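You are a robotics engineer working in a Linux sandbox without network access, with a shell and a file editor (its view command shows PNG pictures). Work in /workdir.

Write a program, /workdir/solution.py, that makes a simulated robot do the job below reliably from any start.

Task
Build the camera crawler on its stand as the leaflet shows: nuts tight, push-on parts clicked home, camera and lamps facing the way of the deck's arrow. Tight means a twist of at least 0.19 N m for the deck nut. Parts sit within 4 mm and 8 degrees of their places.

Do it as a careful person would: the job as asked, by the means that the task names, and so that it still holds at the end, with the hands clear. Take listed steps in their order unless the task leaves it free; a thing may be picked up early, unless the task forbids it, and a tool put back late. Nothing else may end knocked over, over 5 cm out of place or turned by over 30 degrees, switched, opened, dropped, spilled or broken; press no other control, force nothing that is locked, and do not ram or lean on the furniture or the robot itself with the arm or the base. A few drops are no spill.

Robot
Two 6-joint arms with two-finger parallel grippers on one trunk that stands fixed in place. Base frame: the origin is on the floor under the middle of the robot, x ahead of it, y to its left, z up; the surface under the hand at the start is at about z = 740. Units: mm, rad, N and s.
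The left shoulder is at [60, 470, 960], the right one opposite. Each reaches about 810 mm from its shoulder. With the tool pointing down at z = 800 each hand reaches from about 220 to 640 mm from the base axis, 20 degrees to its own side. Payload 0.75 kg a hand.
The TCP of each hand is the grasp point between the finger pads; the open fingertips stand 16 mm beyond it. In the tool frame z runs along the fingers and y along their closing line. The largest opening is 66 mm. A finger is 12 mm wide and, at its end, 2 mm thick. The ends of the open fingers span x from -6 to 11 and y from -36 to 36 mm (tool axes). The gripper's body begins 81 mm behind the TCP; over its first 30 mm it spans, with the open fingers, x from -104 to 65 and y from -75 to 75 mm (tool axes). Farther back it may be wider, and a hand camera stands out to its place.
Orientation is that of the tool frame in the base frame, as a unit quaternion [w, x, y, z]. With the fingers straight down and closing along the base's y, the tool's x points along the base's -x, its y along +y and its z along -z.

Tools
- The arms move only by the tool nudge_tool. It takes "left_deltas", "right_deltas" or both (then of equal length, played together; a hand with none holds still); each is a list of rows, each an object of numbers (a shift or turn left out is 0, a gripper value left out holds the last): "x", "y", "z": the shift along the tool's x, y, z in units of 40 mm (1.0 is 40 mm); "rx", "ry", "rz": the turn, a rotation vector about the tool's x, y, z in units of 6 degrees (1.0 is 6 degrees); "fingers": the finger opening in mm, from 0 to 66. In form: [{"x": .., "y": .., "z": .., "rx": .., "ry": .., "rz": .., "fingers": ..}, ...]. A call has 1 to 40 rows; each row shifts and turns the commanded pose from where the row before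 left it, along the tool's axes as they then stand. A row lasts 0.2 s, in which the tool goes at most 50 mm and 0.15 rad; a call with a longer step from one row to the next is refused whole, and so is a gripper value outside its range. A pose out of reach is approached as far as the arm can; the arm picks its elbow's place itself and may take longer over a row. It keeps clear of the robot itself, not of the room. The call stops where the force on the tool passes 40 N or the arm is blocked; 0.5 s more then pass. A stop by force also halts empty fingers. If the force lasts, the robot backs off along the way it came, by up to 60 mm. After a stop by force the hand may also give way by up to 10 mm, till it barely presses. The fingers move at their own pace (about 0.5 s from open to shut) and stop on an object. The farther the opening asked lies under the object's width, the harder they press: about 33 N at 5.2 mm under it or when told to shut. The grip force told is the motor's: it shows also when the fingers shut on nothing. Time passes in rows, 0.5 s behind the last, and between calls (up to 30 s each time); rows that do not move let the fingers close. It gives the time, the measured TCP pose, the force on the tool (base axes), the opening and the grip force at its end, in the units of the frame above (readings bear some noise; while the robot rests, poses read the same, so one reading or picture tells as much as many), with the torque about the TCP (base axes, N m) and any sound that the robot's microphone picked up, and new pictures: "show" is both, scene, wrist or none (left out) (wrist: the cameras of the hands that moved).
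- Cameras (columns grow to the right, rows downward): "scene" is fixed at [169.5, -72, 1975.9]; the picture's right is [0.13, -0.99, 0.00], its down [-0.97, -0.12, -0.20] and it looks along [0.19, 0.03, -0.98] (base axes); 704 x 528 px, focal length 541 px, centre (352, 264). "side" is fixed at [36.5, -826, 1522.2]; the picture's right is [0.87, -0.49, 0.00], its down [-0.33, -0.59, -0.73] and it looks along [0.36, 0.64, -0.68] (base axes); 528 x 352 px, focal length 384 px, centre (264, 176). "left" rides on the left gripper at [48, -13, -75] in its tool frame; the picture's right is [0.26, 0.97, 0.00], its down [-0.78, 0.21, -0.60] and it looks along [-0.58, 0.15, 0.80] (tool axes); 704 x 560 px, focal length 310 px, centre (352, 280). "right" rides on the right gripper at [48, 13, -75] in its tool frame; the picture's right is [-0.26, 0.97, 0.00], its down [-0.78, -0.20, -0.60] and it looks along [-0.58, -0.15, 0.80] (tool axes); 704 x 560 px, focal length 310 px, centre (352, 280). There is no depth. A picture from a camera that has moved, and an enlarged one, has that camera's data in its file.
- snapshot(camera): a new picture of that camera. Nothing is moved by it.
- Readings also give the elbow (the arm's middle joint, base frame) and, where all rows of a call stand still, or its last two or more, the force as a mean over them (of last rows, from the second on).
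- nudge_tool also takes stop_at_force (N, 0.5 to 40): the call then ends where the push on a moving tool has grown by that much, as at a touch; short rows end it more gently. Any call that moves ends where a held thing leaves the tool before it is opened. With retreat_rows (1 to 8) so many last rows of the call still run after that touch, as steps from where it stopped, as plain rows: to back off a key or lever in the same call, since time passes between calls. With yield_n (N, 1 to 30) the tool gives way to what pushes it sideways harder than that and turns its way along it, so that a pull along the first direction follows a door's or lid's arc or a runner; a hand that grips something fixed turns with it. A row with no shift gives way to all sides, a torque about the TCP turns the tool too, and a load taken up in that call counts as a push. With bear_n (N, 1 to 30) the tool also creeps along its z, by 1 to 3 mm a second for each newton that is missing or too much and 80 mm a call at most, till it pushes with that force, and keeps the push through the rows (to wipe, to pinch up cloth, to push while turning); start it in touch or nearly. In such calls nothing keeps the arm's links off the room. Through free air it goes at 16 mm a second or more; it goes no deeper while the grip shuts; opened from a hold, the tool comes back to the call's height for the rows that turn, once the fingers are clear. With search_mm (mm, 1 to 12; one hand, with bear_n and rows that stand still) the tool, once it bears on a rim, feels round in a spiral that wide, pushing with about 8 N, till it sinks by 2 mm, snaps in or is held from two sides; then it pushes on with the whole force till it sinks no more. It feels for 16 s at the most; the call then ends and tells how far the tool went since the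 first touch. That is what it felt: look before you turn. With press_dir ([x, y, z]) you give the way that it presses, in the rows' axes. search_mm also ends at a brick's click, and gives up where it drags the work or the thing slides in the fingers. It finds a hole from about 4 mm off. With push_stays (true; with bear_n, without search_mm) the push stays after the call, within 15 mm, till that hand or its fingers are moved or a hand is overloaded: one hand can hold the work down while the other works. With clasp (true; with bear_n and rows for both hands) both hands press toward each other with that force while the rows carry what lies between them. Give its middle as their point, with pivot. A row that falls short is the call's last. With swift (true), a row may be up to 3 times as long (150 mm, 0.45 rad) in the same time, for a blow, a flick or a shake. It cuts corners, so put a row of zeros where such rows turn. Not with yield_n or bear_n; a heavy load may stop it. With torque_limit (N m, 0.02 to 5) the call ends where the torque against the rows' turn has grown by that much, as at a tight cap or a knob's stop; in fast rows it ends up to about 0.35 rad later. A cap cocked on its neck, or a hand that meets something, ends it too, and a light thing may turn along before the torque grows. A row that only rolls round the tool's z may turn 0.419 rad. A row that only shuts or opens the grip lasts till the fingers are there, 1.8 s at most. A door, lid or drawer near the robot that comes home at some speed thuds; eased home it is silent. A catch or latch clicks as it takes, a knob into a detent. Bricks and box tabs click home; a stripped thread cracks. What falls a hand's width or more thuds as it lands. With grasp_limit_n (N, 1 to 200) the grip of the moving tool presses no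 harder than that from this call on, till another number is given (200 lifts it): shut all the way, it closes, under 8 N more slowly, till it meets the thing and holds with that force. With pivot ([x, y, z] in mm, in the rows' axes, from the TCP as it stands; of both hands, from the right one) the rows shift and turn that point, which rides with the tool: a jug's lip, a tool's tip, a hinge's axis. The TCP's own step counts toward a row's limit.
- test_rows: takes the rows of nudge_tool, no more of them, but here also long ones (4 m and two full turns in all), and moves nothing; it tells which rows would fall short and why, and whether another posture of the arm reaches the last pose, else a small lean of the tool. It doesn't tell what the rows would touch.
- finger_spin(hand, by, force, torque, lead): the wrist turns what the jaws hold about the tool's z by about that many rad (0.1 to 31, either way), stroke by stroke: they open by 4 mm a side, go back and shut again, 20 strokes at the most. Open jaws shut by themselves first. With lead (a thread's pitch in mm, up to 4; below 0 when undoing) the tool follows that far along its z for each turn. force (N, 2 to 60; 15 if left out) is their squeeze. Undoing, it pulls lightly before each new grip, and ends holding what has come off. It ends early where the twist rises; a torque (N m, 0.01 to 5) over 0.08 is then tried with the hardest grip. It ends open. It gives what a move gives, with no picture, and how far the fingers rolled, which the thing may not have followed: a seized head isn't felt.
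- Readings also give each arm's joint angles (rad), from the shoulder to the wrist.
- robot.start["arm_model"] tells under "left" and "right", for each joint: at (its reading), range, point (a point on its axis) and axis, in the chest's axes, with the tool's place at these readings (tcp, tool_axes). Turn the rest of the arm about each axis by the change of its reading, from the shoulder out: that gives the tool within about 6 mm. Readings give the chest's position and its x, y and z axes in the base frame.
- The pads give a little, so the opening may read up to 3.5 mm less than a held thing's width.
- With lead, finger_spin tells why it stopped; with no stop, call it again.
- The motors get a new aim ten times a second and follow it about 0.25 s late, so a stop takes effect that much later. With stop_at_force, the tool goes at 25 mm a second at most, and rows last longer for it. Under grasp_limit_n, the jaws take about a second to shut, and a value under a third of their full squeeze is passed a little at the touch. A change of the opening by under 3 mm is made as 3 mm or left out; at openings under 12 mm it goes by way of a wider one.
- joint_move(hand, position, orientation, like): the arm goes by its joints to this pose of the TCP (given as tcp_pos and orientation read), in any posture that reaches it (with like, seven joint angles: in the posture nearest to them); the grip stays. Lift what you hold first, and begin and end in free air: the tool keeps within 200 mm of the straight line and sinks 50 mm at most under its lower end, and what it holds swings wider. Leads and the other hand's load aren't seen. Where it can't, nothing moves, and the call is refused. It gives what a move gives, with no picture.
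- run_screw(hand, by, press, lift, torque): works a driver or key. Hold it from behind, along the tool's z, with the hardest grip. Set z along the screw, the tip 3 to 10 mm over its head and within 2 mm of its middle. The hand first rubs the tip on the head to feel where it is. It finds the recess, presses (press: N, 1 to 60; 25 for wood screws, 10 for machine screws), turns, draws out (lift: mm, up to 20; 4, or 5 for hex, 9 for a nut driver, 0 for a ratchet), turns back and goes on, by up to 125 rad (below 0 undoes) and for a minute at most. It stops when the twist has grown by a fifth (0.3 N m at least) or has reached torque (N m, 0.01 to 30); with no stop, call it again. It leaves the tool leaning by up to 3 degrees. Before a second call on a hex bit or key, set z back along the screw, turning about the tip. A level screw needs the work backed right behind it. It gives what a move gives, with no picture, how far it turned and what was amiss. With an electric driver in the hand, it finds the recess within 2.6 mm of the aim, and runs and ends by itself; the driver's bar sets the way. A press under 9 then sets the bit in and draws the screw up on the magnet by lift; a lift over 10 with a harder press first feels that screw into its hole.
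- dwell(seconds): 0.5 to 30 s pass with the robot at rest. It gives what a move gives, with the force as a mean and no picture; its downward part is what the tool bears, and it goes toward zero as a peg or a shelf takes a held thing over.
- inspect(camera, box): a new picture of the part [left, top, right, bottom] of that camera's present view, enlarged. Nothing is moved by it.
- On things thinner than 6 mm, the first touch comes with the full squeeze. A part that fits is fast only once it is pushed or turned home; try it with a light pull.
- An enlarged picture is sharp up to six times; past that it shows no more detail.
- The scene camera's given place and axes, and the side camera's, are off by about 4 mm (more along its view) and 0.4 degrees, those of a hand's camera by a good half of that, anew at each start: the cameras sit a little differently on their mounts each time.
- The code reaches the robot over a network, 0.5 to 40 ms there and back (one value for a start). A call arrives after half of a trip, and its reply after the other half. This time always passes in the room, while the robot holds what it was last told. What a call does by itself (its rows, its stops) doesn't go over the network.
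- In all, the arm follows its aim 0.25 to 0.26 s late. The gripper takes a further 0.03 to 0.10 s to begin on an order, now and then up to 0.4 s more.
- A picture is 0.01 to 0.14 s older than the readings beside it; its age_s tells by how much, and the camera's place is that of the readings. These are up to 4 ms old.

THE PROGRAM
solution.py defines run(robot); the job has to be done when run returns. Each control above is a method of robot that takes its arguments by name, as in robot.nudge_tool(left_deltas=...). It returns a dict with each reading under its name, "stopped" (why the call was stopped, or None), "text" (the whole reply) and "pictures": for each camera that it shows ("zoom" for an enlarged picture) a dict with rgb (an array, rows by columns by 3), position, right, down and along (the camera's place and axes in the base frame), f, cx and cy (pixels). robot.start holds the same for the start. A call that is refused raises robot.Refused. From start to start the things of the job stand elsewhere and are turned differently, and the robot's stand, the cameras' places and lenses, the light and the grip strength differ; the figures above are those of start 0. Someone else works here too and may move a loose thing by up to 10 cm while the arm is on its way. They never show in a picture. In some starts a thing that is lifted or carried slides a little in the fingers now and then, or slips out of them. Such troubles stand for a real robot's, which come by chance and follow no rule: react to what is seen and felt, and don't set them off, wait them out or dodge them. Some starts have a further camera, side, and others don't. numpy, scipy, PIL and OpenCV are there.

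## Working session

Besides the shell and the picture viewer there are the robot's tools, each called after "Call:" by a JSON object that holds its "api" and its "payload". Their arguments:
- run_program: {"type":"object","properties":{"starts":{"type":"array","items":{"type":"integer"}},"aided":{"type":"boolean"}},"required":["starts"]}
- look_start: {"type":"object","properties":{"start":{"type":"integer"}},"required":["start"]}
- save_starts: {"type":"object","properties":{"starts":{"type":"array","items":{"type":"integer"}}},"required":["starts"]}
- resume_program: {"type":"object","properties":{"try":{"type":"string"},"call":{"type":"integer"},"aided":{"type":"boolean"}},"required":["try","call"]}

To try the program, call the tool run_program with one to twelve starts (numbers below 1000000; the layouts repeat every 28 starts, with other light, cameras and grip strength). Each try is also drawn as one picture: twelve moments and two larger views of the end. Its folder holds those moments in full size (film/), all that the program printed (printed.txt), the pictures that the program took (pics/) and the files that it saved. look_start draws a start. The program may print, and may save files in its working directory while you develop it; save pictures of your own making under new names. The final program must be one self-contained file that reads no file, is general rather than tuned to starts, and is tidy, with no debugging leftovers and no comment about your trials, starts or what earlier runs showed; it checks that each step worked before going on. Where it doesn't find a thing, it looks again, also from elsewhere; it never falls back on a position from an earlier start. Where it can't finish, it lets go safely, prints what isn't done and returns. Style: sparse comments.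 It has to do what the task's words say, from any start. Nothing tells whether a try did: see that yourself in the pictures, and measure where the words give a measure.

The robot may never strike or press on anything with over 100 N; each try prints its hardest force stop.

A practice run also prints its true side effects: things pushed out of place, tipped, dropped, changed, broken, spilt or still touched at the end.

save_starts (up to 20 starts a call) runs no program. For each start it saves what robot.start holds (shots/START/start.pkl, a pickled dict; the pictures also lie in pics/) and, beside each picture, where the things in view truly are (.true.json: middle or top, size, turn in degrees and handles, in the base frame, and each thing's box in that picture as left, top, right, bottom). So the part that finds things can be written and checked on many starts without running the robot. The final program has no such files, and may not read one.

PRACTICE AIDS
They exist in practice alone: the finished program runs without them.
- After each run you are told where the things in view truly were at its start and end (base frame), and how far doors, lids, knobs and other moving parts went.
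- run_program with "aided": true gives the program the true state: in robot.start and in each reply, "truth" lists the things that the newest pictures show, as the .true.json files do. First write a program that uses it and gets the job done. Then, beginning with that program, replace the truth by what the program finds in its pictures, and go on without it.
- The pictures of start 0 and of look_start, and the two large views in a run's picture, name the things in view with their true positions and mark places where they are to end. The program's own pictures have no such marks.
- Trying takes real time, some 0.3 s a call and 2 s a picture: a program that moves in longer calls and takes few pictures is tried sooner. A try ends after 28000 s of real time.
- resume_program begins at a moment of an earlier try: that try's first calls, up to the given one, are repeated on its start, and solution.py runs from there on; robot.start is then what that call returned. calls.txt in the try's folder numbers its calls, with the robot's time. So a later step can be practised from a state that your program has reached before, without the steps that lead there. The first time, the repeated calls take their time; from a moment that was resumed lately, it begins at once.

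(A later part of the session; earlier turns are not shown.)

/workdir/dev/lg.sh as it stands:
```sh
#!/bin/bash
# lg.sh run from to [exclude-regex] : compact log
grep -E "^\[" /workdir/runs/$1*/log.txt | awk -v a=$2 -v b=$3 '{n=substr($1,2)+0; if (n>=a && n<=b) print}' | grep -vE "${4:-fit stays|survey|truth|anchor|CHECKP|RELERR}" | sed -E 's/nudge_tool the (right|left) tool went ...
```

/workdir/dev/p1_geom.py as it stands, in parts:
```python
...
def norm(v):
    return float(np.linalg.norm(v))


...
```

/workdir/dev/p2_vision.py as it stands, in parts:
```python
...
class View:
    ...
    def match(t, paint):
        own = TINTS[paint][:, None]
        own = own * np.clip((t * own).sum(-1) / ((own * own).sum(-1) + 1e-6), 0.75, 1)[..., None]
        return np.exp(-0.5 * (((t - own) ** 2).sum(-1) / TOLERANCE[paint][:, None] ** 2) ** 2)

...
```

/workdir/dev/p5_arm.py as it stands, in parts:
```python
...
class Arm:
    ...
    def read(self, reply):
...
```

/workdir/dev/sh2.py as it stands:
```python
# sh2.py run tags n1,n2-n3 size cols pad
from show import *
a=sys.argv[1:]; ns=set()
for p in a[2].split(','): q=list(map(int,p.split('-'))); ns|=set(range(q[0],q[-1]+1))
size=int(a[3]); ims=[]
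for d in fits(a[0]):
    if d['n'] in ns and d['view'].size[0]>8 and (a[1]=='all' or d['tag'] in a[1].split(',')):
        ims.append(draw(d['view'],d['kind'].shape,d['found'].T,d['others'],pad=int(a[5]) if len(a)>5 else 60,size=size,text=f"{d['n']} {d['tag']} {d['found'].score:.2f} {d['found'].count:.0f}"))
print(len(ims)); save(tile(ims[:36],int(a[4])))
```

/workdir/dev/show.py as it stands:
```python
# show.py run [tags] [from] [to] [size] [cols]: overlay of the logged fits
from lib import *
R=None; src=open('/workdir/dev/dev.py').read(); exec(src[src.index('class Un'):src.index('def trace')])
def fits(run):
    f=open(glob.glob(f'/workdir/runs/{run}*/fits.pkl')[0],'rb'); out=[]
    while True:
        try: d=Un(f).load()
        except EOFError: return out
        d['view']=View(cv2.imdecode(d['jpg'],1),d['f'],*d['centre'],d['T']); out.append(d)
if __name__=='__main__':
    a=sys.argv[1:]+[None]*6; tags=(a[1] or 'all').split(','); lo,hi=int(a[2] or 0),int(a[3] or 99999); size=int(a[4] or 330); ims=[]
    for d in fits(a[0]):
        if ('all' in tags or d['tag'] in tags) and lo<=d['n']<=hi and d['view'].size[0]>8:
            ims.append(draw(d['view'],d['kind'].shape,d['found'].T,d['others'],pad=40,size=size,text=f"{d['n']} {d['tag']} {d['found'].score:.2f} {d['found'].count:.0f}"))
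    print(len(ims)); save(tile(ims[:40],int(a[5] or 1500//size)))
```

```bash
cd /workdir/dev; python3 sh2.py 050_start1024 held,heldfar,look 1760-1784 380 4 20; grep -n "" /workdir/runs/050_start1033/calls.txt | sed -n '1454,1472p' | cut -c1-220; grep -E "out of reach" /workdir/runs/0[45]*/log.txt | grep TEXT | grep -v "row 1 " | cut -c14-230
```

```text
9
1454:1454 2714.9 s nudge_tool
1455:1455 2714.9 s inspect
1456:1456 2719.6 s nudge_tool
1457:1457 2720.4 s nudge_tool
1458:1458 2721.1 s nudge_tool
1459:1459 2721.8 s nudge_tool
1460:1460 2722.6 s nudge_tool
1461:1461 2723.3 s nudge_tool
1462:1462 2724.0 s nudge_tool
1463:1463 2724.7 s nudge_tool
1464:1464 2725.4 s nudge_tool
1465:1465 2726.2 s nudge_tool
1466:1466 2728.1 s nudge_tool
1467:1467 2729.1 s nudge_tool
1468:1468 2730.7 s nudge_tool
1469:1469 2732.2 s nudge_tool
1470:1470 2733.5 s nudge_tool
1471:1471 2734.3 s joint_move
1472:1472 2738.1 s nudge_tool
/045_start1024/log.txt:[344] TEXT nudge_tool left hand out of reach, approached as far as the arm can: row 5 (row 5: joint 2 at its end (1 is at the shoulder); short by 0.0 mm and 0.0 rad) | the left tool went since t
/046_start1034/log.txt:[1237] TEXT nudge_tool right hand out of reach, approached as far as the arm can: row 3 (row 3: joint 5 at its end (1 is at the shoulder); short by 12.0 mm and 0.0 rad)
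/046_start1034/log.txt:[1238] TEXT nudge_tool right hand out of reach, approached as far as the arm can: row 2 (row 2: joint 5 at its end (1 is at the shoulder); short by 10.0 mm and 0.0 rad)
/050_start1033/log.txt:[1456] TEXT nudge_tool right hand out of reach, approached as far as the arm can: row 17 (row 17: the arm would meet the other arm; short by 31.0 mm and 0.017 rad)
/050_start1035/log.txt:[1550] TEXT nudge_tool right hand out of reach, approached as far as the arm can: row 4 (row 4: the arm is stretched; short by 7.0 mm and 0.017 rad)
```

View /workdir/pics/m.png

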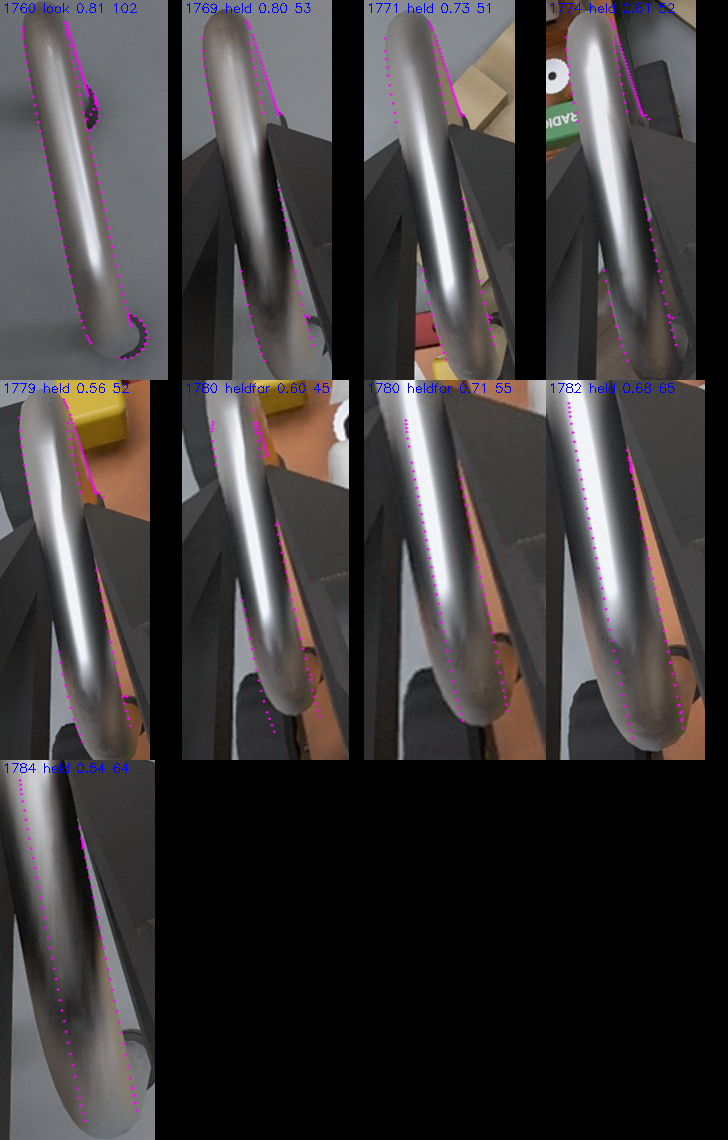

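```bash
cd /workdir/dev; cat > t90.py <<'E'
import re,glob,numpy as np
for p in sorted(glob.glob('/workdir/runs/04[3-9]*/log.txt')+glob.glob('/workdir/runs/05*/log.txt')):
    L=open(p).read().split('\n'); i=0
    rx=re.compile(r'\[(\d+)\] fit (held|heldfar) (.*?) (\d\.\d\d) (\d+) \[(.*?)\]')
    prev={}
    while i<len(L):
        m=rx.match(L[i])
        if m and m[2]=='held':
            fars=[];j=i+1
            while j<len(L) and (k:=rx.match(L[j])) and k[2]=='heldfar': fars.append(k);j+=1
            if fars:
                best=float(m[4]);ch=None
                for k in fars:
                    if float(k[4])>max(1.25*best,0.36): best=float(k[4]);ch=k
                if ch:
                    nxt=next((k for l in L[j:j+40] if (k:=rx.match(l)) and k[2]=='held' and k[3]==m[3]),None)
                    tr=next((l[:60] for l in L[j:j+3] if 'TROUBLE' in l),'')
                    g=np.array(ch[6].split(),float)
                    print(p.split('/')[3][:3],p.split('/')[3][-4:],m[1],m[3][:8],'prev',prev.get(m[3]),'near',m[4],'far',ch[4],f'{np.linalg.norm(g[:3]):.0f}mm {np.linalg.norm(g[3:]):.0f}deg','next',nxt and nxt[4],tr[12:])
            prev[m[3]]=m[4]
        i+=1
E
python3 t90.py
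```

```text
045 1022 350 wheel un prev 0.64 near 0.37 far 0.53 3mm 14deg next 0.59 
045 1022 409 wheel un prev 0.60 near 0.17 far 0.45 5mm 7deg next 0.41 
045 1022 522 bumper prev 0.41 near 0.20 far 0.38 5mm 14deg next 0.24 
045 1022 532 bumper prev 0.20 near 0.24 far 0.42 22mm 32deg next 0.42 E the bumper is held the wrong way round @ ['adv
045 1022 1395 antenna prev 0.72 near 0.45 far 0.61 10mm 6deg next 0.62 
045 1024 345 chassis prev 0.76 near 0.47 far 0.75 2mm 6deg next 0.74 
045 1026 941 deck nut prev 0.64 near 0.18 far 0.40 6mm 20deg next 0.25 
045 1026 944 deck nut prev 0.18 near 0.25 far 0.68 11mm 33deg next 0.68 
045 1027 385 wheel un prev 0.55 near 0.21 far 0.64 7mm 9deg next 0.58 
045 1027 412 wheel un prev 0.58 near 0.27 far 0.65 5mm 1deg next 0.68 
045 1027 1184 roll bar prev 0.68 near 0.45 far 0.66 48mm 29deg next 0.57 
045 1027 1232 roll bar prev 0.57 near 0.19 far 0.55 21mm 13deg next 0.39 
045 1027 1238 roll bar prev 0.19 near 0.39 far 0.75 13mm 6deg next 0.66 
045 1027 1256 roll bar prev 0.52 near 0.29 far 0.46 26mm 12deg next 0.74 
045 1027 1273 roll bar prev 0.70 near 0.41 far 0.54 22mm 7deg next 0.78 
045 1027 1292 roll bar prev 0.64 near 0.24 far 0.52 8mm 4deg next 0.40 
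045 1027 1308 roll bar prev 0.53 near 0.36 far 0.54 25mm 15deg next 0.82 
045 1028 133 mast cam prev None near 0.17 far 0.73 12mm 10deg next 0.85 
045 1028 731 deck nut prev 0.75 near 0.44 far 0.60 9mm 23deg next 0.59 E the deck nut has swung in the fingers @ ['adva
045 1028 1481 roll bar prev 0.64 near 0.43 far 0.59 7mm 4deg next 0.69 
046 1029 717 deck nut prev 0.43 near 0.34 far 0.45 3mm 5deg next 0.56 
046 1029 1023 receiver prev None near 0.10 far 0.79 1mm 14deg next 0.82 LE the receiver is askew in the fingers @ ['adva
046 1029 1058 receiver prev 0.81 near 0.11 far 0.79 1mm 14deg next 0.91 
046 1029 1075 receiver prev 0.92 near 0.26 far 0.88 1mm 8deg next None 
046 1029 1217 lamp prev 0.52 near 0.43 far 0.56 1mm 2deg next 0.67 
046 1031 134 wheel un prev None near 0.37 far 0.56 7mm 10deg next 0.61 
046 1032 102 wheel un prev None near 0.36 far 0.52 3mm 4deg next 0.54 
046 1032 132 wheel un prev 0.64 near 0.24 far 0.55 2mm 4deg next None 
046 1032 207 lamp prev None near 0.38 far 0.59 3mm 0deg next 0.68 
046 1032 399 wheel un prev 0.24 near 0.44 far 0.63 4mm 1deg next 0.52 
046 1033 471 bumper prev None near 0.48 far 0.70 2mm 1deg next 0.71 
046 1034 167 wheel un prev None near 0.41 far 0.55 2mm 1deg next 0.58 
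046 1034 1098 lamp prev 0.69 near 0.36 far 0.61 3mm 28deg next 0.33 
046 1034 1101 lamp prev 0.36 near 0.33 far 0.51 4mm 28deg next 0.64 
046 1035 378 wheel un prev 0.55 near 0.47 far 0.62 4mm 4deg next 0.69 
046 1035 683 wheel un prev 0.70 near 0.39 far 0.69 1mm 0deg next 0.63 
050 1024 320 chassis prev 0.77 near 0.26 far 0.72 6mm 0deg next 0.73 
050 1024 1779 roll bar prev 0.81 near 0.56 far 0.71 47mm 5deg next 0.68 LE the roll bar is not held as it was meant to b
050 1030 1281 lamp prev 0.65 near 0.43 far 0.63 0mm 0deg next 0.67 
050 1032 104 wheel un prev None near 0.40 far 0.52 3mm 6deg next 0.41 
050 1032 107 wheel un prev 0.40 near 0.41 far 0.65 1mm 8deg next 0.62 
050 1032 435 wheel un prev 0.66 near 0.27 far 0.42 7mm 3deg next 0.42 
050 1032 570 wheel un prev 0.37 near 0.37 far 0.50 1mm 5deg next 0.55 
050 1033 289 wheel un prev None near 0.46 far 0.63 2mm 1deg next 0.63 
050 1033 329 wheel un prev 0.65 near 0.47 far 0.72 1mm 3deg next 0.75 
050 1033 457 wheel un prev 0.47 near 0.19 far 0.54 8mm 9deg next 0.22 
050 1033 461 wheel un prev 0.19 near 0.22 far 0.64 12mm 15deg next 0.65 
050 1034 569 wheel un prev 0.71 near 0.17 far 0.57 7mm 9deg next 0.58 
050 1034 638 wheel un prev 0.54 near 0.30 far 0.38 26mm 37deg next 0.37 
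050 1034 641 wheel un prev 0.30 near 0.37 far 0.53 26mm 69deg next 0.53 
050 1034 1499 roll bar prev 0.47 near 0.37 far 0.50 22mm 14deg next 0.60 LE the roll bar has swung in the fingers @ ['adv
050 1034 1545 roll bar prev 0.90 near 0.59 far 0.76 23mm 11deg next 0.59 LE the roll bar is not held as it was meant to b
050 1035 98 lamp prev None near 0.08 far 0.72 6mm 1deg next 0.51 
050 1035 993 deck nut prev 0.89 near 0.42 far 0.58 6mm 12deg next 0.49 
050 1035 1880 lamp prev 0.72 near 0.48 far 0.62 13mm 24deg next 0.47 LE the lamp has swung in the fingers @ ['advance
050 1035 1886 lamp prev 0.47 near 0.26 far 0.72 11mm 19deg next 0.60 
050 1035 1919 lamp prev 0.60 near 0.46 far 0.58 1mm 1deg next 0.65 
```

```bash
cd /workdir/dev; sed -n 1,330p p7_plan.py
```

```text
# ---------------------------------------------------------------- planning

RELAY = 7.0
SWING = 95.0
RESERVE = 0.2
TABS = np.array([(i * 44, j * 32.4, 54.4) for i, j in grid(BOTH, BOTH)])
SKEWS = (0, -15, 15, -30, 30)
EXACT = ((0,), (0,), (0,))
HELD_ABOVE = {BUMPER: 14.0, NUT: 6.0}


class Seat(Thing):
    """A part in its place on the crawler; depth is how far it goes into what takes it."""

    def __init__(self, step, kind, base, place, depth):
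        super().__init__(kind, base.T @ place)
        self.on_stand = place if base.on_stand is None else base.on_stand @ place
        self.step, self.base, self.depth = step, base, depth
        self.push_on, self.filled, self.threaded, self.fast, self.done = 6 < step < 10, False, False, False, False

    @property
    def entry(self):
        return self.T @ shift(z=HELD_ABOVE.get(self.kind, 0))


def seats_on(stand):
    chassis = Seat(2, CHASSIS, stand, shift(z=46), 10)
    deck = Seat(5, DECK, chassis, shift(z=43.8), 17.5)
    return [chassis,
            *(Seat(3, WHEEL, chassis, shift(i * 78, j * 24.7, 24) @ turn(EZ, 90 - 90 * j), 16) for i in BOTH for j in BOTH),
            Seat(4, BATTERY, chassis, shift(z=27.5), 12),
            *(Seat(4, BUMPER, chassis, shift(i * 113, 0, 10), 15.5) for i in BOTH),
            deck,
            *(Seat(6, NUT, deck, shift(i * 50, 0, 4), 13.5) for i in BOTH),
            Seat(7, RECEIVER, deck, shift(-83, 0, 16), 6),
            Seat(7, CAMERA, deck, shift(z=4), 18),
            *(Seat(8, LAMP, deck, shift(82, j * 30, 4), 11) for j in BOTH),
            *(Seat(9, ANTENNA, deck, shift(-86, j * 38, 4), 11.5) for j in BOTH),
            *(Seat(10, BAR, deck, shift(0, j * 40, 4), 11.2) for j in BOTH)]


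def block_points(xs, ys, zs, pitch):
    axes = [np.linspace(a, b, 2 + int(abs(b - a) / pitch)) for a, b in (xs, ys, zs)]
    points = np.array(list(itertools.product(*axes)))
    return points[((points == points.min(0)) | (points == points.max(0))).any(1)]


BLOCKS = (((-28, 28), (-76, 76), (-112, -81)), ((28, 66), (-30, 30), (-115, -62)),
          ((-106, -55), (-26, 26), (-153, -92)), ((-40, 40), (-40, 40), (-235, -112)))
BODY = np.vstack([block_points(*block, pitch) for block, pitch in zip(BLOCKS, (14, 14, 14, 22))])
BODY_CORNERS = np.vstack([block_points(*block, 55) for block in BLOCKS])


@lru_cache
def finger_points(opening):
    points = []
    for back in (0, 3, 6, 10, 14, 19, 25, 32, 40, 50, 60, 72, 84, 96):
        xs = np.linspace(max(-1.6 - 0.37 * back, -27), min(9 + 0.2 * back, 23) + 10 * (55 < back < 75), 4 + back // 14)
        ys = np.linspace(min(0.09 * back, 5), min(1.6 + 0.47 * back, 28), 2 + back // 25)
        points += [(x, s * (opening / 2 + y), 16.5 - back) for x in xs for y in ys for s in BOTH]
    return np.array(points)


def spread_out(poses, points):
    return points @ np.swapaxes(poses[..., :3, :3], -1, -2) + poses[..., None, :3, 3]


def crowding(terrain, tools, opening):
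    """The cost of how near the gripper comes to the terrain in these poses; infinite where it does more than brush it."""
    fingers, body = spread_out(tools, finger_points(round(opening))), spread_out(tools, BODY)
    least = terrain.room(fingers, 1)
    cost = np.where((least > -0.6) & (terrain.room(body, 9) > 4), 6.0 * (least < 1.2), np.inf)
    return cost + 2.0 * (terrain.room(fingers, 3) < 1.2) + 0.6 * (terrain.room(fingers, 6) < 1.2) + (terrain.room(body, 18) < 12)


def strain(arm, tools, lift=0.0, reserve=0.0):
    """The cost of the arm's posture for these poses; infinite where it can't take them, with that reserve
    in the elbow, or can't rise so far from them."""
    q = arm.inverse(tools) - arm.offsets
    bend, wrist = q[..., 2] - ELBOW_BEND, q[..., 4]
    tilt = np.arccos(np.clip(-tools[..., 2, 2], -1, 1))
    near_limits = np.maximum([q[..., 1] - 1.15, 0.6 - bend, 0.6 - wrist, wrist - 1.85], 0)
    cost = 2.2 * tilt ** 2 + 0.02 * q[..., 5] ** 2 + np.tensordot((900, 30, 25, 25), near_limits ** 2, 1)
    able = (q[..., 1] < 1.212 - 0.4 * reserve) & (bend > 0.3 + reserve) & (bend < 2.45) & (wrist > 0.3) & (wrist < 2.05)
    able &= (np.abs(q[..., 3]) < 2) & (np.abs(q[..., 5]) < 2.92)
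    if lift:
        q = arm.inverse(shift(z=lift) @ tools) - arm.offsets
        able &= (q[..., 2] - ELBOW_BEND > 0.22 + reserve) & (q[..., 4] > 0.22) & (q[..., 4] < 2.08) & (np.abs(q[..., 5]) < 3)
    return np.where(able, cost, np.inf)


def stretch(poses):
    """How far across the table the poses lie from the nearer shoulder."""
    return np.min([np.linalg.norm(poses[..., :2, 3] - shoulder(side)[:2], axis=-1) for side in SIDES], 0)


def raised(arm, T, height):
    """The pose lifted, and drawn in or stood up as far as the arm then needs."""
    T = shift(z=height) @ T
    out = unit((T[:3, 3] - shoulder(arm.side)) * (1, 1, 0))
    for _ in range(60):
        q = arm.inverse(T) - arm.offsets
        if not q[2] - ELBOW_BEND > 0.28:
            T = frame(-4 * out) @ T
        elif not 0.28 < q[4] < 2.09 or abs(q[3]) > 2.1:
            T = moved(T, np.r_[0, 0, 0, np.cross(EZ, out) * (0.04 if q[4] < 2 else -0.04)])
        else:
            break
    return T


@lru_cache(maxsize=None)
def clears(kind, hold, opening, up):
    """Whether the open gripper, at this pose on the thing, clears the thing itself, also on its way up."""
    points = apply(np.reshape(hold, (4, 4)), np.vstack([finger_points(opening), BODY]))
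    points = np.vstack([points + h * unit(up) for h in ((0, 8, 18, 30, 50) if any(up) else (0,))])
    points = points[np.linalg.norm(points - kind.shape.middle, axis=1) < kind.shape.reach + 3]
    return bool(len(points) == 0 or kind.shape.distance(points).min() > 0.9)


@lru_cache
def sound_grips(kind):
    return np.array([clears(kind, tuple(T.ravel()), round(width + 3), (0, 0, 0)) for T, width in zip(kind.grips, kind.widths)])


def way_up(tool):
    """Upward, square to the closing line."""
    return unit(EZ - tool[2, 1] * tool[:3, 1])


def way_out(kind, part, tool):
    """The way of the open fingers to and from a grip; along them where they would catch in a roll bar's arch."""
    hooked = kind is BAR and abs(part[2, 2]) > 0.7 and abs(tool[:3, 1] @ part[:3, 0]) > 0.7
    return -tool[:3, 2] if hooked else way_up(tool)


def grips_at(kind, places, tweaks=EXACT):
    """For each way to hold a thing at these places from above: the place, the grip, the thing's pose, the tool's and a cost.
    The tweaks skew the fingers, which then turn the thing as they shut, lean them and draw them back."""
    parts = (np.array(places).reshape(-1, 1, 4, 4) @ kind.twins).reshape(-1, 4, 4)
    rise = np.einsum("pi,gij->pgj", parts[:, 2, :3], kind.grips[:, :3, :3])
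    p, g = np.nonzero((rise[..., 2] < 0.1) & (np.abs(rise[..., 1]) < 0.87) & sound_grips(kind))
    tweaks = np.array(list(itertools.product(*tweaks)))
    p, g, (skew, lean, back) = np.repeat(p, len(tweaks)), np.repeat(g, len(tweaks)), np.tile(tweaks, (len(p), 1)).T
    holds = kind.grips[g] @ frame(PAD)
    if lean.any():
        holds[:, :3, :3] = holds[:, :3, :3] @ Rotation.from_rotvec(np.outer(lean * DEG, EY)).as_matrix()
        holds[:, :3, 3] -= back[:, None] * holds[:, :3, 2]
        k = (back == 0) | (kind.shape.distance(holds[:, :3, 3] + 4 * holds[:, :3, 2]) < 0)
        p, g, skew, lean, back, holds = (a[k] for a in (p, g, skew, lean, back, holds))
    tools = parts[p] @ holds
    tools[:, :3, :3] = Rotation.from_rotvec(np.outer(skew * DEG, EZ)).as_matrix() @ tools[:, :3, :3]
    tools = tools @ frame(-PAD)
    corners = np.array([(x, y, z) for xs, ys, z in (((-1.6, 9), (-12, 12), 16.5), ((-28, 66), (-30, 30), -62),
                                                    ((-106, 28), (-30, 30), -92)) for x, y in grid(xs, ys)])
    k = (tools[:, 2, :3] @ corners.T + tools[:, 2, 3:]).min(1, initial=1e9) > TABLE + 1.5
    costs = 6 * tools[:, 2, 1] ** 2 + kind.grip_costs[g] + (skew / 14) ** 2 + np.abs(lean) / 8 + back / 2
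    return p[k] // len(kind.twins), g[k], parts[p[k]], tools[k], costs[k]


def access(terrain, kind, grip, part, tool, letting_go=False):
    """The cost of getting the open gripper to that grip or away from it, and the opening to do it with."""
    way = way_out(kind, part, tool)
    hold, up = tuple((inv(part) @ tool).round(2).ravel()), tuple(np.round(4 * way @ part[:3, :3]))
    poses, best = np.array([tool, frame(30 * way) @ tool]), (np.inf, WIDEST)
    for spare, cost in ((14, 0), (24, 0.1), (7, 0.7), (3.4, 1.5))[:3 + letting_go]:
        opening = round(min(WIDEST, kind.widths[grip] + spare))
        if cost < best[0]:
            cost += crowding(terrain, poses, opening).max()
            if cost < best[0] and clears(kind, hold, opening, up):
                best = cost, opening
    return best


Option = namedtuple("Option", "arm grip hold part tool")


class Options:
    """The ways in which the arms could hold a thing at some places, with costs that are checked when needed."""

    def __init__(self, arms, kind, places, terrain, seated=False, tweaks=EXACT, reserve=0.0):
        self.arms, self.kind, self.terrain, self.seated = arms, kind, terrain, seated
        place, grip, part, tool, costs = grips_at(kind, places, tweaks)
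        costs = np.array([strain(arm, tool, 30, reserve) for arm in arms]) + costs
        k = np.flatnonzero(np.isfinite(costs).any(0))
        costs[:, k[terrain.room(spread_out(tool[k], BODY_CORNERS), 9) <= 4]] = np.inf
        self.arm, k = np.nonzero(np.isfinite(costs))
        self.place, self.grip, self.part, self.tool = place[k], grip[k], part[k], tool[k]
        self.cost, self.checked = costs[self.arm, k], np.zeros(len(k), bool)
        self.hold = self.arm * len(kind.grips) + self.grip

    def check(self, i):
        """Add the cost of crowding to that option, once; tells whether it rose."""
        if self.checked[i]:
            return False
        extra = access(self.terrain, self.kind, self.grip[i], self.part[i], self.tool[i], self.seated)[0]
        self.cost[i] += extra
        self.checked[i] = True
        return extra > 0

    def least(self):
        while len(self.cost) and self.check(self.cost.argmin()):
            pass
        return self.cost.min(initial=np.inf)

    def by_hold(self):
        for i in np.flatnonzero(self.cost < self.least() + RELAY):
            self.check(i)
        return least_by(self.hold, len(self.arms) * len(self.kind.grips), self.cost)[0]

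    def __getitem__(self, i):
        return Option(self.arms[self.arm[i]], self.grip[i], self.hold[i], self.part[i], self.tool[i])


def least_by(group, count, costs):
    """For each group its least cost and the index that has it."""
    best, which = np.full(count, np.inf), np.zeros(count, int)
    np.minimum.at(best, group, costs)
    k = np.flatnonzero(costs == best[group])
    which[group[k]] = k
    return best, which


Route = namedtuple("Route", "cost pick put relays")


def best_route(start, goal, last=None, earlier=None, relays=(0,)):
    """The cheapest chain of grips from start to goal, by way of so many places: the last, and earlier ones. Gives its first leg."""
    holds = len(start.arms) * len(start.kind.grips)
    between = [None, last] + [earlier or last] * max(relays)
    relays = [n for n in relays if all(len(options.cost) for options in between[1:n + 1])]
    while len(start.cost) and relays:
        levels, rests = [least_by(goal.hold, holds, goal.cost)], [None]
        for way in between[1:max(relays) + 1]:
            rests.append(least_by(way.place, way.place.max() + 1, way.cost + levels[-1][0][way.hold]))
            levels.append(least_by(way.hold, holds, RELAY + way.cost + rests[-1][0][way.place]))
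        totals = np.array([start.cost + levels[n][0][start.hold] for n in relays])
        n, i = np.unravel_index(totals.argmin(), totals.shape)
        if not np.isfinite(totals[n, i]):
            break
        links, hold = [(start, i)], start.hold[i]
        for level in range(relays[n], 0, -1):
            down = levels[level][1][hold]
            up = rests[level][1][between[level].place[down]]
            links += [(between[level], down), (between[level], up)]
            hold = between[level].hold[up]
        links.append((goal, levels[0][1][hold]))
        if not any([options.check(k) for options, k in links]):
            return Route(totals[n, i], start[i], links[1][0][links[1][1]], relays[n])
    return None


def cost_of(route):
    return route.cost if route else 100.0


def free_places(arms, kind, terrain, ground, many=False):
    """Poses on clear, level ground in which a thing of that kind can be put down: some for both arms, some roomy for each."""
    def clearance(free):
        return 4 * cv2.distanceTransform(free.astype(np.uint8), cv2.DIST_L2, 5)

    def best_spots(radius):
        spots, picked = ground_spots[ground_spots[:, 3] > radius + 6], []
        far = np.array([np.linalg.norm(spots[:, :2] - shoulder(arm.side)[:2], axis=1) for arm in arms])
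        tight = 2 * np.maximum(radius + 20 - spots[:, 3], 0) + 2 * np.maximum(radius + 45 - spots[:, 4], 0)
        tight += 2 * np.maximum(np.abs(spots[:, 1]) - 580, 0)
        for cost, count in ((far.max(0), 7), *((np.abs(d - 450) + 0.1 * far.max(0) - np.minimum(spots[:, 4], 130), 4) for d in far)):
            cost = cost + tight / (1 + 3 * many)
            for _ in range(min(count * (1 + 2 * many), len(spots))):
                picked.append(spots[cost.argmin(), :3])
                cost[np.linalg.norm(spots[:, :2] - picked[-1][:2], axis=1) < 60 - 30 * many] += 1000
        return picked

    heights, ground_spots = cv2.dilate(terrain.heights, np.ones((3, 3)))[::4, ::4], []
    for level in (TABLE, TABLE + 9):
        flat, roomy = clearance((np.abs(heights - level) < 1) & ground[::4, ::4]), clearance(heights < level + 10)
        ground_spots += [(*(AREA_LO + (4 * i, 4 * j)), level, flat[i, j], roomy[i, j]) for i, j in np.argwhere(flat > 15)
                         if i % (3 - many) == j % (3 - many) == 0]
    ground_spots, ways, places = np.reshape(ground_spots, (-1, 5)), [], []
    for rest in kind.lays:
        spots = best_spots(max(np.linalg.norm(apply(rest, kind.shape.skin)[:, :2], axis=1).max(), 12))
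        for way in (S @ rest for S in spins(30)):
            if not ways or np.abs((way @ kind.twins)[:, None, :3, :3] - np.array(ways)[:, :3, :3]).max((2, 3)).min() > 0.02:
                ways.append(way)
                places += [frame(spot) @ way for spot in spots]
    return places


def clear_path(arm, terrain, goal, opening):
    """Joint waypoints to the goal pose that keep the hand and its load off the terrain."""
    points = np.vstack([finger_points(round(max(opening, arm.width)))[::3], BODY])
    if arm.load:
        points = np.vstack([points, apply(arm.hold, arm.load.shape.skin[::3])])

    def room(a, b):
        n = 2 + int(np.abs((b - a) * (550, 500, 450, 250, 250, 120)).max() / 12)
        return terrain.room(spread_out(np.array([arm.forward(q) for q in np.linspace(a, b, n)]), points), 18).min()

    ends, best = ((arm.pose, arm.q), (goal, arm.solve(goal))), (-np.inf, None)
    for level in (0, 830, 870, 910, 950, 1000, 1060, 1130):
        ups = [arm.inverse(raised(arm, T, level - T[2, 3])) if level > T[2, 3] + 8 else q for T, q in ends]
        if not np.isnan(ups).any():
            path = [up for up, (_, q) in zip(ups, ends) if up is not q] + [ends[1][1]]
            best = max(best, (room(*ups), path), key=lambda b: b[0])
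            if best[0] > 22:
                break
    if best[0] < -5:
        raise Trouble("there is no clear path")
    return best[1]


def towed(T, tab, goals):
    """The stand's poses when that tab is drawn straight to each of the goals; it swings round like a trailer."""
    lever, ways = complex(*(T[:3, :3] @ tab)[:2]), (goals - apply(T, tab)[:2]) @ (1, 1j)
    before = np.angle(ways / lever)
    after = 2 * np.arctan(np.tan(before / 2) * np.exp(-abs(ways * lever) / (SWING ** 2 + abs(lever) ** 2)))
    poses = np.tile(T, (len(goals), 1, 1))
    poses[:, :3, :3] = Rotation.from_rotvec(np.outer(before - after, EZ)).as_matrix() @ T[:3, :3]
    poses[:, :2, 3] = goals - (poses[:, :3, :3] @ tab)[:, :2]
    return poses


def towing_way(T, tab, goal):
    start = apply(T, tab)[:2]
    return towed(T, tab, np.linspace(start, goal, 2 + int(norm(goal - start) / 20)))


def best_tow(arms, terrain, way, tab):
```

```bash
cd /workdir/dev; python3 sh2.py 050_start1034 held,heldfar 1490-1560 300 7 25; ./lg.sh 050_start1034 1480 1600 'fit stays|anchor|CHECKP|survey|truth|fit base' 150 | head -70
```

```text
12
[1483] held roll bar 0.55 92 [0. 0. -0.6 0. 0.1 -0.1] at [380.9 117.9 845.7] 
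[1484] RELERR roll bar [1.2 0.5 0.5] tool [-1.2 -0.8 0.1] base [-3.4 -0. 0.1]
[1488] hover roll bar [-2.9 -8.2 11.9 -1. 0.3 0.] w8.50
[1489] down roll bar [-2.3 -6.5 11.7 -0.8 0.1 -0.] w8.50
[1494] hover roll bar [-5.6 -11.9 -1.9 -2.5 1.1 -0.2] w8.50
[1495] held roll bar 0.47 84 [-2.1 1.7 -0.5 -1.1 -1.3 0.4] at [375.7 113.1 833.3] 
[1495] seen roll bar [-6.1 -9.4 -0.6 -0.7 1.4 0.] w8.50
[1499] held roll bar 0.37 98 [-13.2 -0.2 7.8 -0. -8.9 -0.4] at [379.6 110.6 888.3] 
[1500] heldfar roll bar 0.50 82 [-20.3 -3. 8. 1.7 -13.5 -0.5] at [385.5 114.3 891.4] 
[1501] TROUBLE the roll bar has swung in the fingers 
[1503] held roll bar 0.60 80 [-1.1 -0.4 -0.7 0.3 -0.5 -0.4] at [378.2 103.8 916.6] 
[1505] held roll bar 0.69 78 [0.2 0. -0.2 0. -0. 0.2] at [546.2 -257.3 784.] 
[1506] lower 18 [12.5 4.8 4.1 -0.3 -0.1 0.3] (array([-4.2, -3.1, -1.2]), 'right', array([0.47, 0.55, 1.44, -0.16, 1. , 0.54]), array([534., -260., 869
[1525] look roll bar 0.77 107 [-0.3 0.7 0. -0. -0.1 0.1] at [519.3 -264.6 749.] 
[1534] pinch 8.50 10 [0.8 -0.8 0.3 -0.2 -0.3 -0.1]
[1537] held roll bar 0.81 37 [0. -1.2 -0.8 0.6 -0.2 0.3] at [522.3 -260.5 806.5] 
[1539] held roll bar 0.90 36 [0. -0.3 0.6 -0.1 0.6 0.3] at [261.9 107.6 910.5] 
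[1545] held roll bar 0.59 36 [0. 0.6 -0.8 -0.1 -0.2 -0.3] at [381.5 120.4 854.3] 
[1546] heldfar roll bar 0.56 40 [2.6 0.5 2.4 -0.3 3.4 -0.1] at [383.7 123.8 853.8] 
[1546] heldfar roll bar 0.76 28 [-21. -9.9 3.4 2.7 -9.9 4.1] at [366.3 116.4 836.3] 
[1546] TROUBLE the roll bar is not held as it was meant to be 
[1548] held roll bar 0.59 30 [0.3 0. -0.2 -0. -1.1 0.] at [366.1 115.7 864.8] 
[1550] held roll bar 0.52 34 [0.5 0. -0.3 0.1 0.4 -0.1] at [515.7 -265.7 779.4] 
[1569] look roll bar 0.73 82 [0.8 0.1 -0.1 -0.1 0. 0.] at [535.7 -269.6 748.9] 
[1575] pinch 8.50 10 [0.2 0.5 -1. -0.1 -0.2 -0.]
[1578] held roll bar 0.76 82 [0. 0.1 -1.5 -0.2 -0. 0.1] at [534.2 -269.4 805.8] 
[1580] held roll bar 0.65 83 [0.2 -0. -0.1 0. 0.3 0.] at [368. 107.9 899.1] 
[1584] held roll bar 0.55 80 [0.1 0. -0.5 0. 0.1 0.1] at [381.9 123.1 855.5] 
[1585] RELERR roll bar [1. -0.1 -0.1] tool [-0.4 -0.9 0.3] base [-3.3 0.2 0.1]
[1589] hover roll bar [-0.6 -0.6 16.7 0.4 -0.1 -0.1] w8.50
[1590] down roll bar [0.3 0.6 11.2 0.6 -0.3 0.1] w8.50
[1591] down roll bar [-0. -0.1 13.6 0.5 -0.3 -0.] w8.50
[1594] hover roll bar [0. 0.1 16.1 0.5 -0.4 0.1] w8.50
[1595] down roll bar [0.4 1. 12.6 0.8 -0.3 0.] w8.50
[1596] down roll bar [0.2 0.1 11.1 0.5 -0.3 -0.] w8.50
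[1600] hover roll bar [0.2 0.4 14.1 0.6 -0.3 0.1] w8.50
```

View /workdir/pics/m.png

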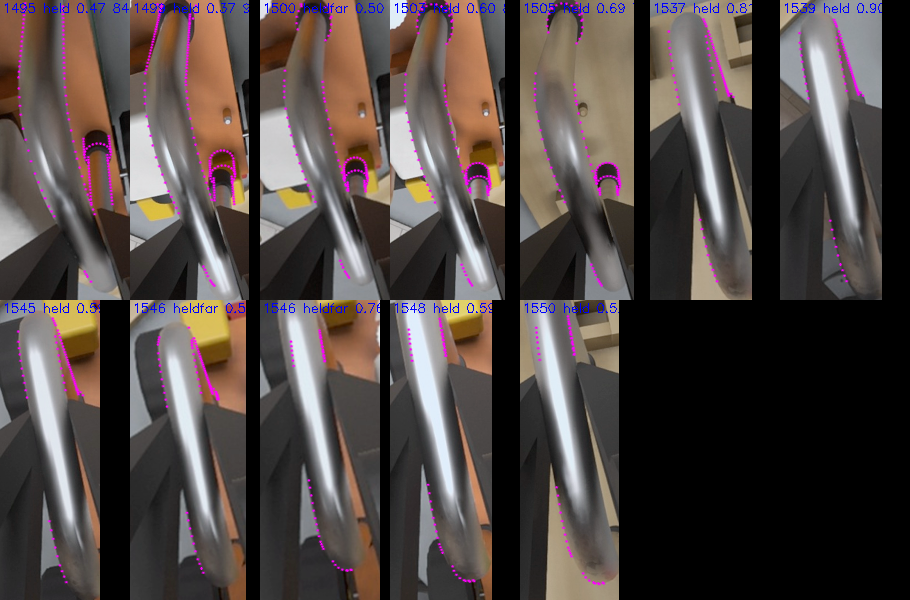

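```bash
cd /workdir/dev; cat t30.py; cat p3_kin.py; grep -n "def ground" -A22 p6_find.py; ls /workdir/runs/050_start1033/film /workdir/runs/050_start1033/ck14*
```

```text
from lib import *
R=None; src=open('/workdir/dev/dev.py').read(); exec(src[src.index('class Un'):src.index('def trace')])
np.set_printoptions(precision=2, suppress=True, linewidth=200)
def ck(run,n):
    j=Un(open(glob.glob(f'/workdir/runs/{run}*/ck{n}.pkl')[0],'rb')).load()
    for a in j.arms: a.base=getattr(a,'base',np.eye(4))
    return j


# ---------------------------------------------------------------- kinematics

SIDES = {"left": 1, "right": -1}
UPPER, ELBOW_BEND, FOREARM, HAND = 305.85, 0.19595, 300.0, 199.7
LOWEST = np.array([-3.05, -1.81, 0.035, -3.05, -1.83, -3.05])
HIGHEST = np.array([3.05, 1.22, 3.1, 3.05, 2.15, 3.05])


def shoulder(side):
    return np.array([60.0, 470.0 * SIDES[side], 960.0])


def chain(side, q):
    """The tool's pose and each joint's point and axis; all joints count as the right arm's do."""
    R1 = rot(EZ * q[0])
    elbow = shoulder(side) + R1 @ rot(EY * (q[1] + ELBOW_BEND))[:, 2] * UPPER
    R3 = R1 @ rot(EY * (q[1] + q[2]))
    wrist = elbow + R3[:, 2] * FOREARM
    R5 = R3 @ rot(EZ * q[3]) @ rot(EY * q[4])
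    points = np.array([shoulder(side), shoulder(side), elbow, wrist, wrist, wrist])
    axes = np.array([EZ, R1[:, 1], R1[:, 1], R3[:, 2], R5[:, 1], R5[:, 2]])
    return frame(wrist + R5[:, 2] * HAND, R5 @ rot(EZ * q[5])), points, axes


def forward(side, q):
    return chain(side, q)[0]


def jacobian(side, q):
    T, points, axes = chain(side, q)
    return np.c_[np.cross(axes, T[:3, 3] - points), axes].T


def inverse(side, T):
    """Joint angles, elbow up and wrist bent down, for one pose or a stack of them; nan out of reach."""
    w = T[..., :3, 3] - HAND * T[..., :3, 2] - shoulder(side)
    flat, d = np.hypot(w[..., 0], w[..., 1]), np.linalg.norm(w, axis=-1)
    c = (d ** 2 - UPPER ** 2 - FOREARM ** 2) / (2 * UPPER * FOREARM)
    bend = np.arccos(np.where(np.abs(c) < 1, c, np.nan))
    q0 = np.arctan2(w[..., 1], w[..., 0])
    q1 = np.arctan2(flat, w[..., 2]) - np.arctan2(FOREARM * np.sin(bend), UPPER + FOREARM * np.cos(bend)) - ELBOW_BEND
    q2 = bend + ELBOW_BEND
    s0, c0, s, c = np.sin(q0), np.cos(q0), np.sin(q1 + q2), np.cos(q1 + q2)
    back = np.stack([np.stack(r, -1) for r in ((c0 * c, s0 * c, -s), (-s0, c0, 0 * s), (c0 * s, s0 * s, c))], -2)
    W = back @ T[..., :3, :3]
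    return np.stack([q0, q1, q2, np.arctan2(W[..., 1, 2], W[..., 0, 2]), np.arccos(np.clip(W[..., 2, 2], -1, 1)),
                     np.arctan2(W[..., 2, 1], -W[..., 2, 0])], -1)


def row_between(A, B):
    step = inv(A) @ B
    return dict(zip(("x", "y", "z", "rx", "ry", "rz"), map(float, np.r_[step[:3, 3] / 40, rotvec(step) / (6 * DEG)])))
248:    def ground(self):
249-        """Where the bare table and what stands on it are, on the terrain's grid."""
250-        x, y = np.mgrid[AREA_LO[0]:AREA_HI[0], AREA_LO[1]:AREA_HI[1]]
251-        uv = self.small.pixels(np.dstack([x, y, np.full(x.shape, TABLE)])).astype(np.float32)
252-        return cv2.remap(self.top, uv, None, cv2.INTER_NEAREST)
253-
254-    def accept(self, thing):
255-        self.known.append(thing)
256-        covered = (self.small.render([(thing.shape, thing.T)]) != ANY).astype(np.uint8)
257-        if thing.kind in (RACK, BOARD):
258-            self.odds[covered > 0, WOOD] = 0
259-            line = outline(self.small, thing.shape, thing.T)
260-            u, v = self.small.pixels(apply(thing.T, line.points)).astype(int).T
261-            covered[:] = 0
262-            covered[v, u] = 1
263-        else:
264-            self.open &= cv2.dilate(covered, np.ones((21, 21) if thing.kind is LEAFLET else (3, 3))) == 0
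265-        self.rims |= cv2.dilate(covered, np.ones((5, 5))) > 0
266-
267-    def reopen(self):
268-        """Search also where the known things don't look as they should."""
269-        paints = self.small.render([(t.shape, t.T) for t in self.known if t.kind not in FIXTURES] + self.view.hidden)
270-        odd = (paints < METAL) & (np.take_along_axis(self.odds, np.minimum(paints, METAL)[..., None], 2)[..., 0] < 0)
/workdir/runs/050_start1033/ck1400.pkl
/workdir/runs/050_start1033/ck1427.pkl
/workdir/runs/050_start1033/ck1435.pkl
/workdir/runs/050_start1033/ck1442.pkl

/workdir/runs/050_start1033/film:
00_0s.png
01_120s.png
02_308s.png
03_766s.png
04_1120s.png
05_1383s.png
06_1621s.png
07_1862s.png
08_2097s.png
09_2355s.png
10_2536s.png
11_2738s.png
```

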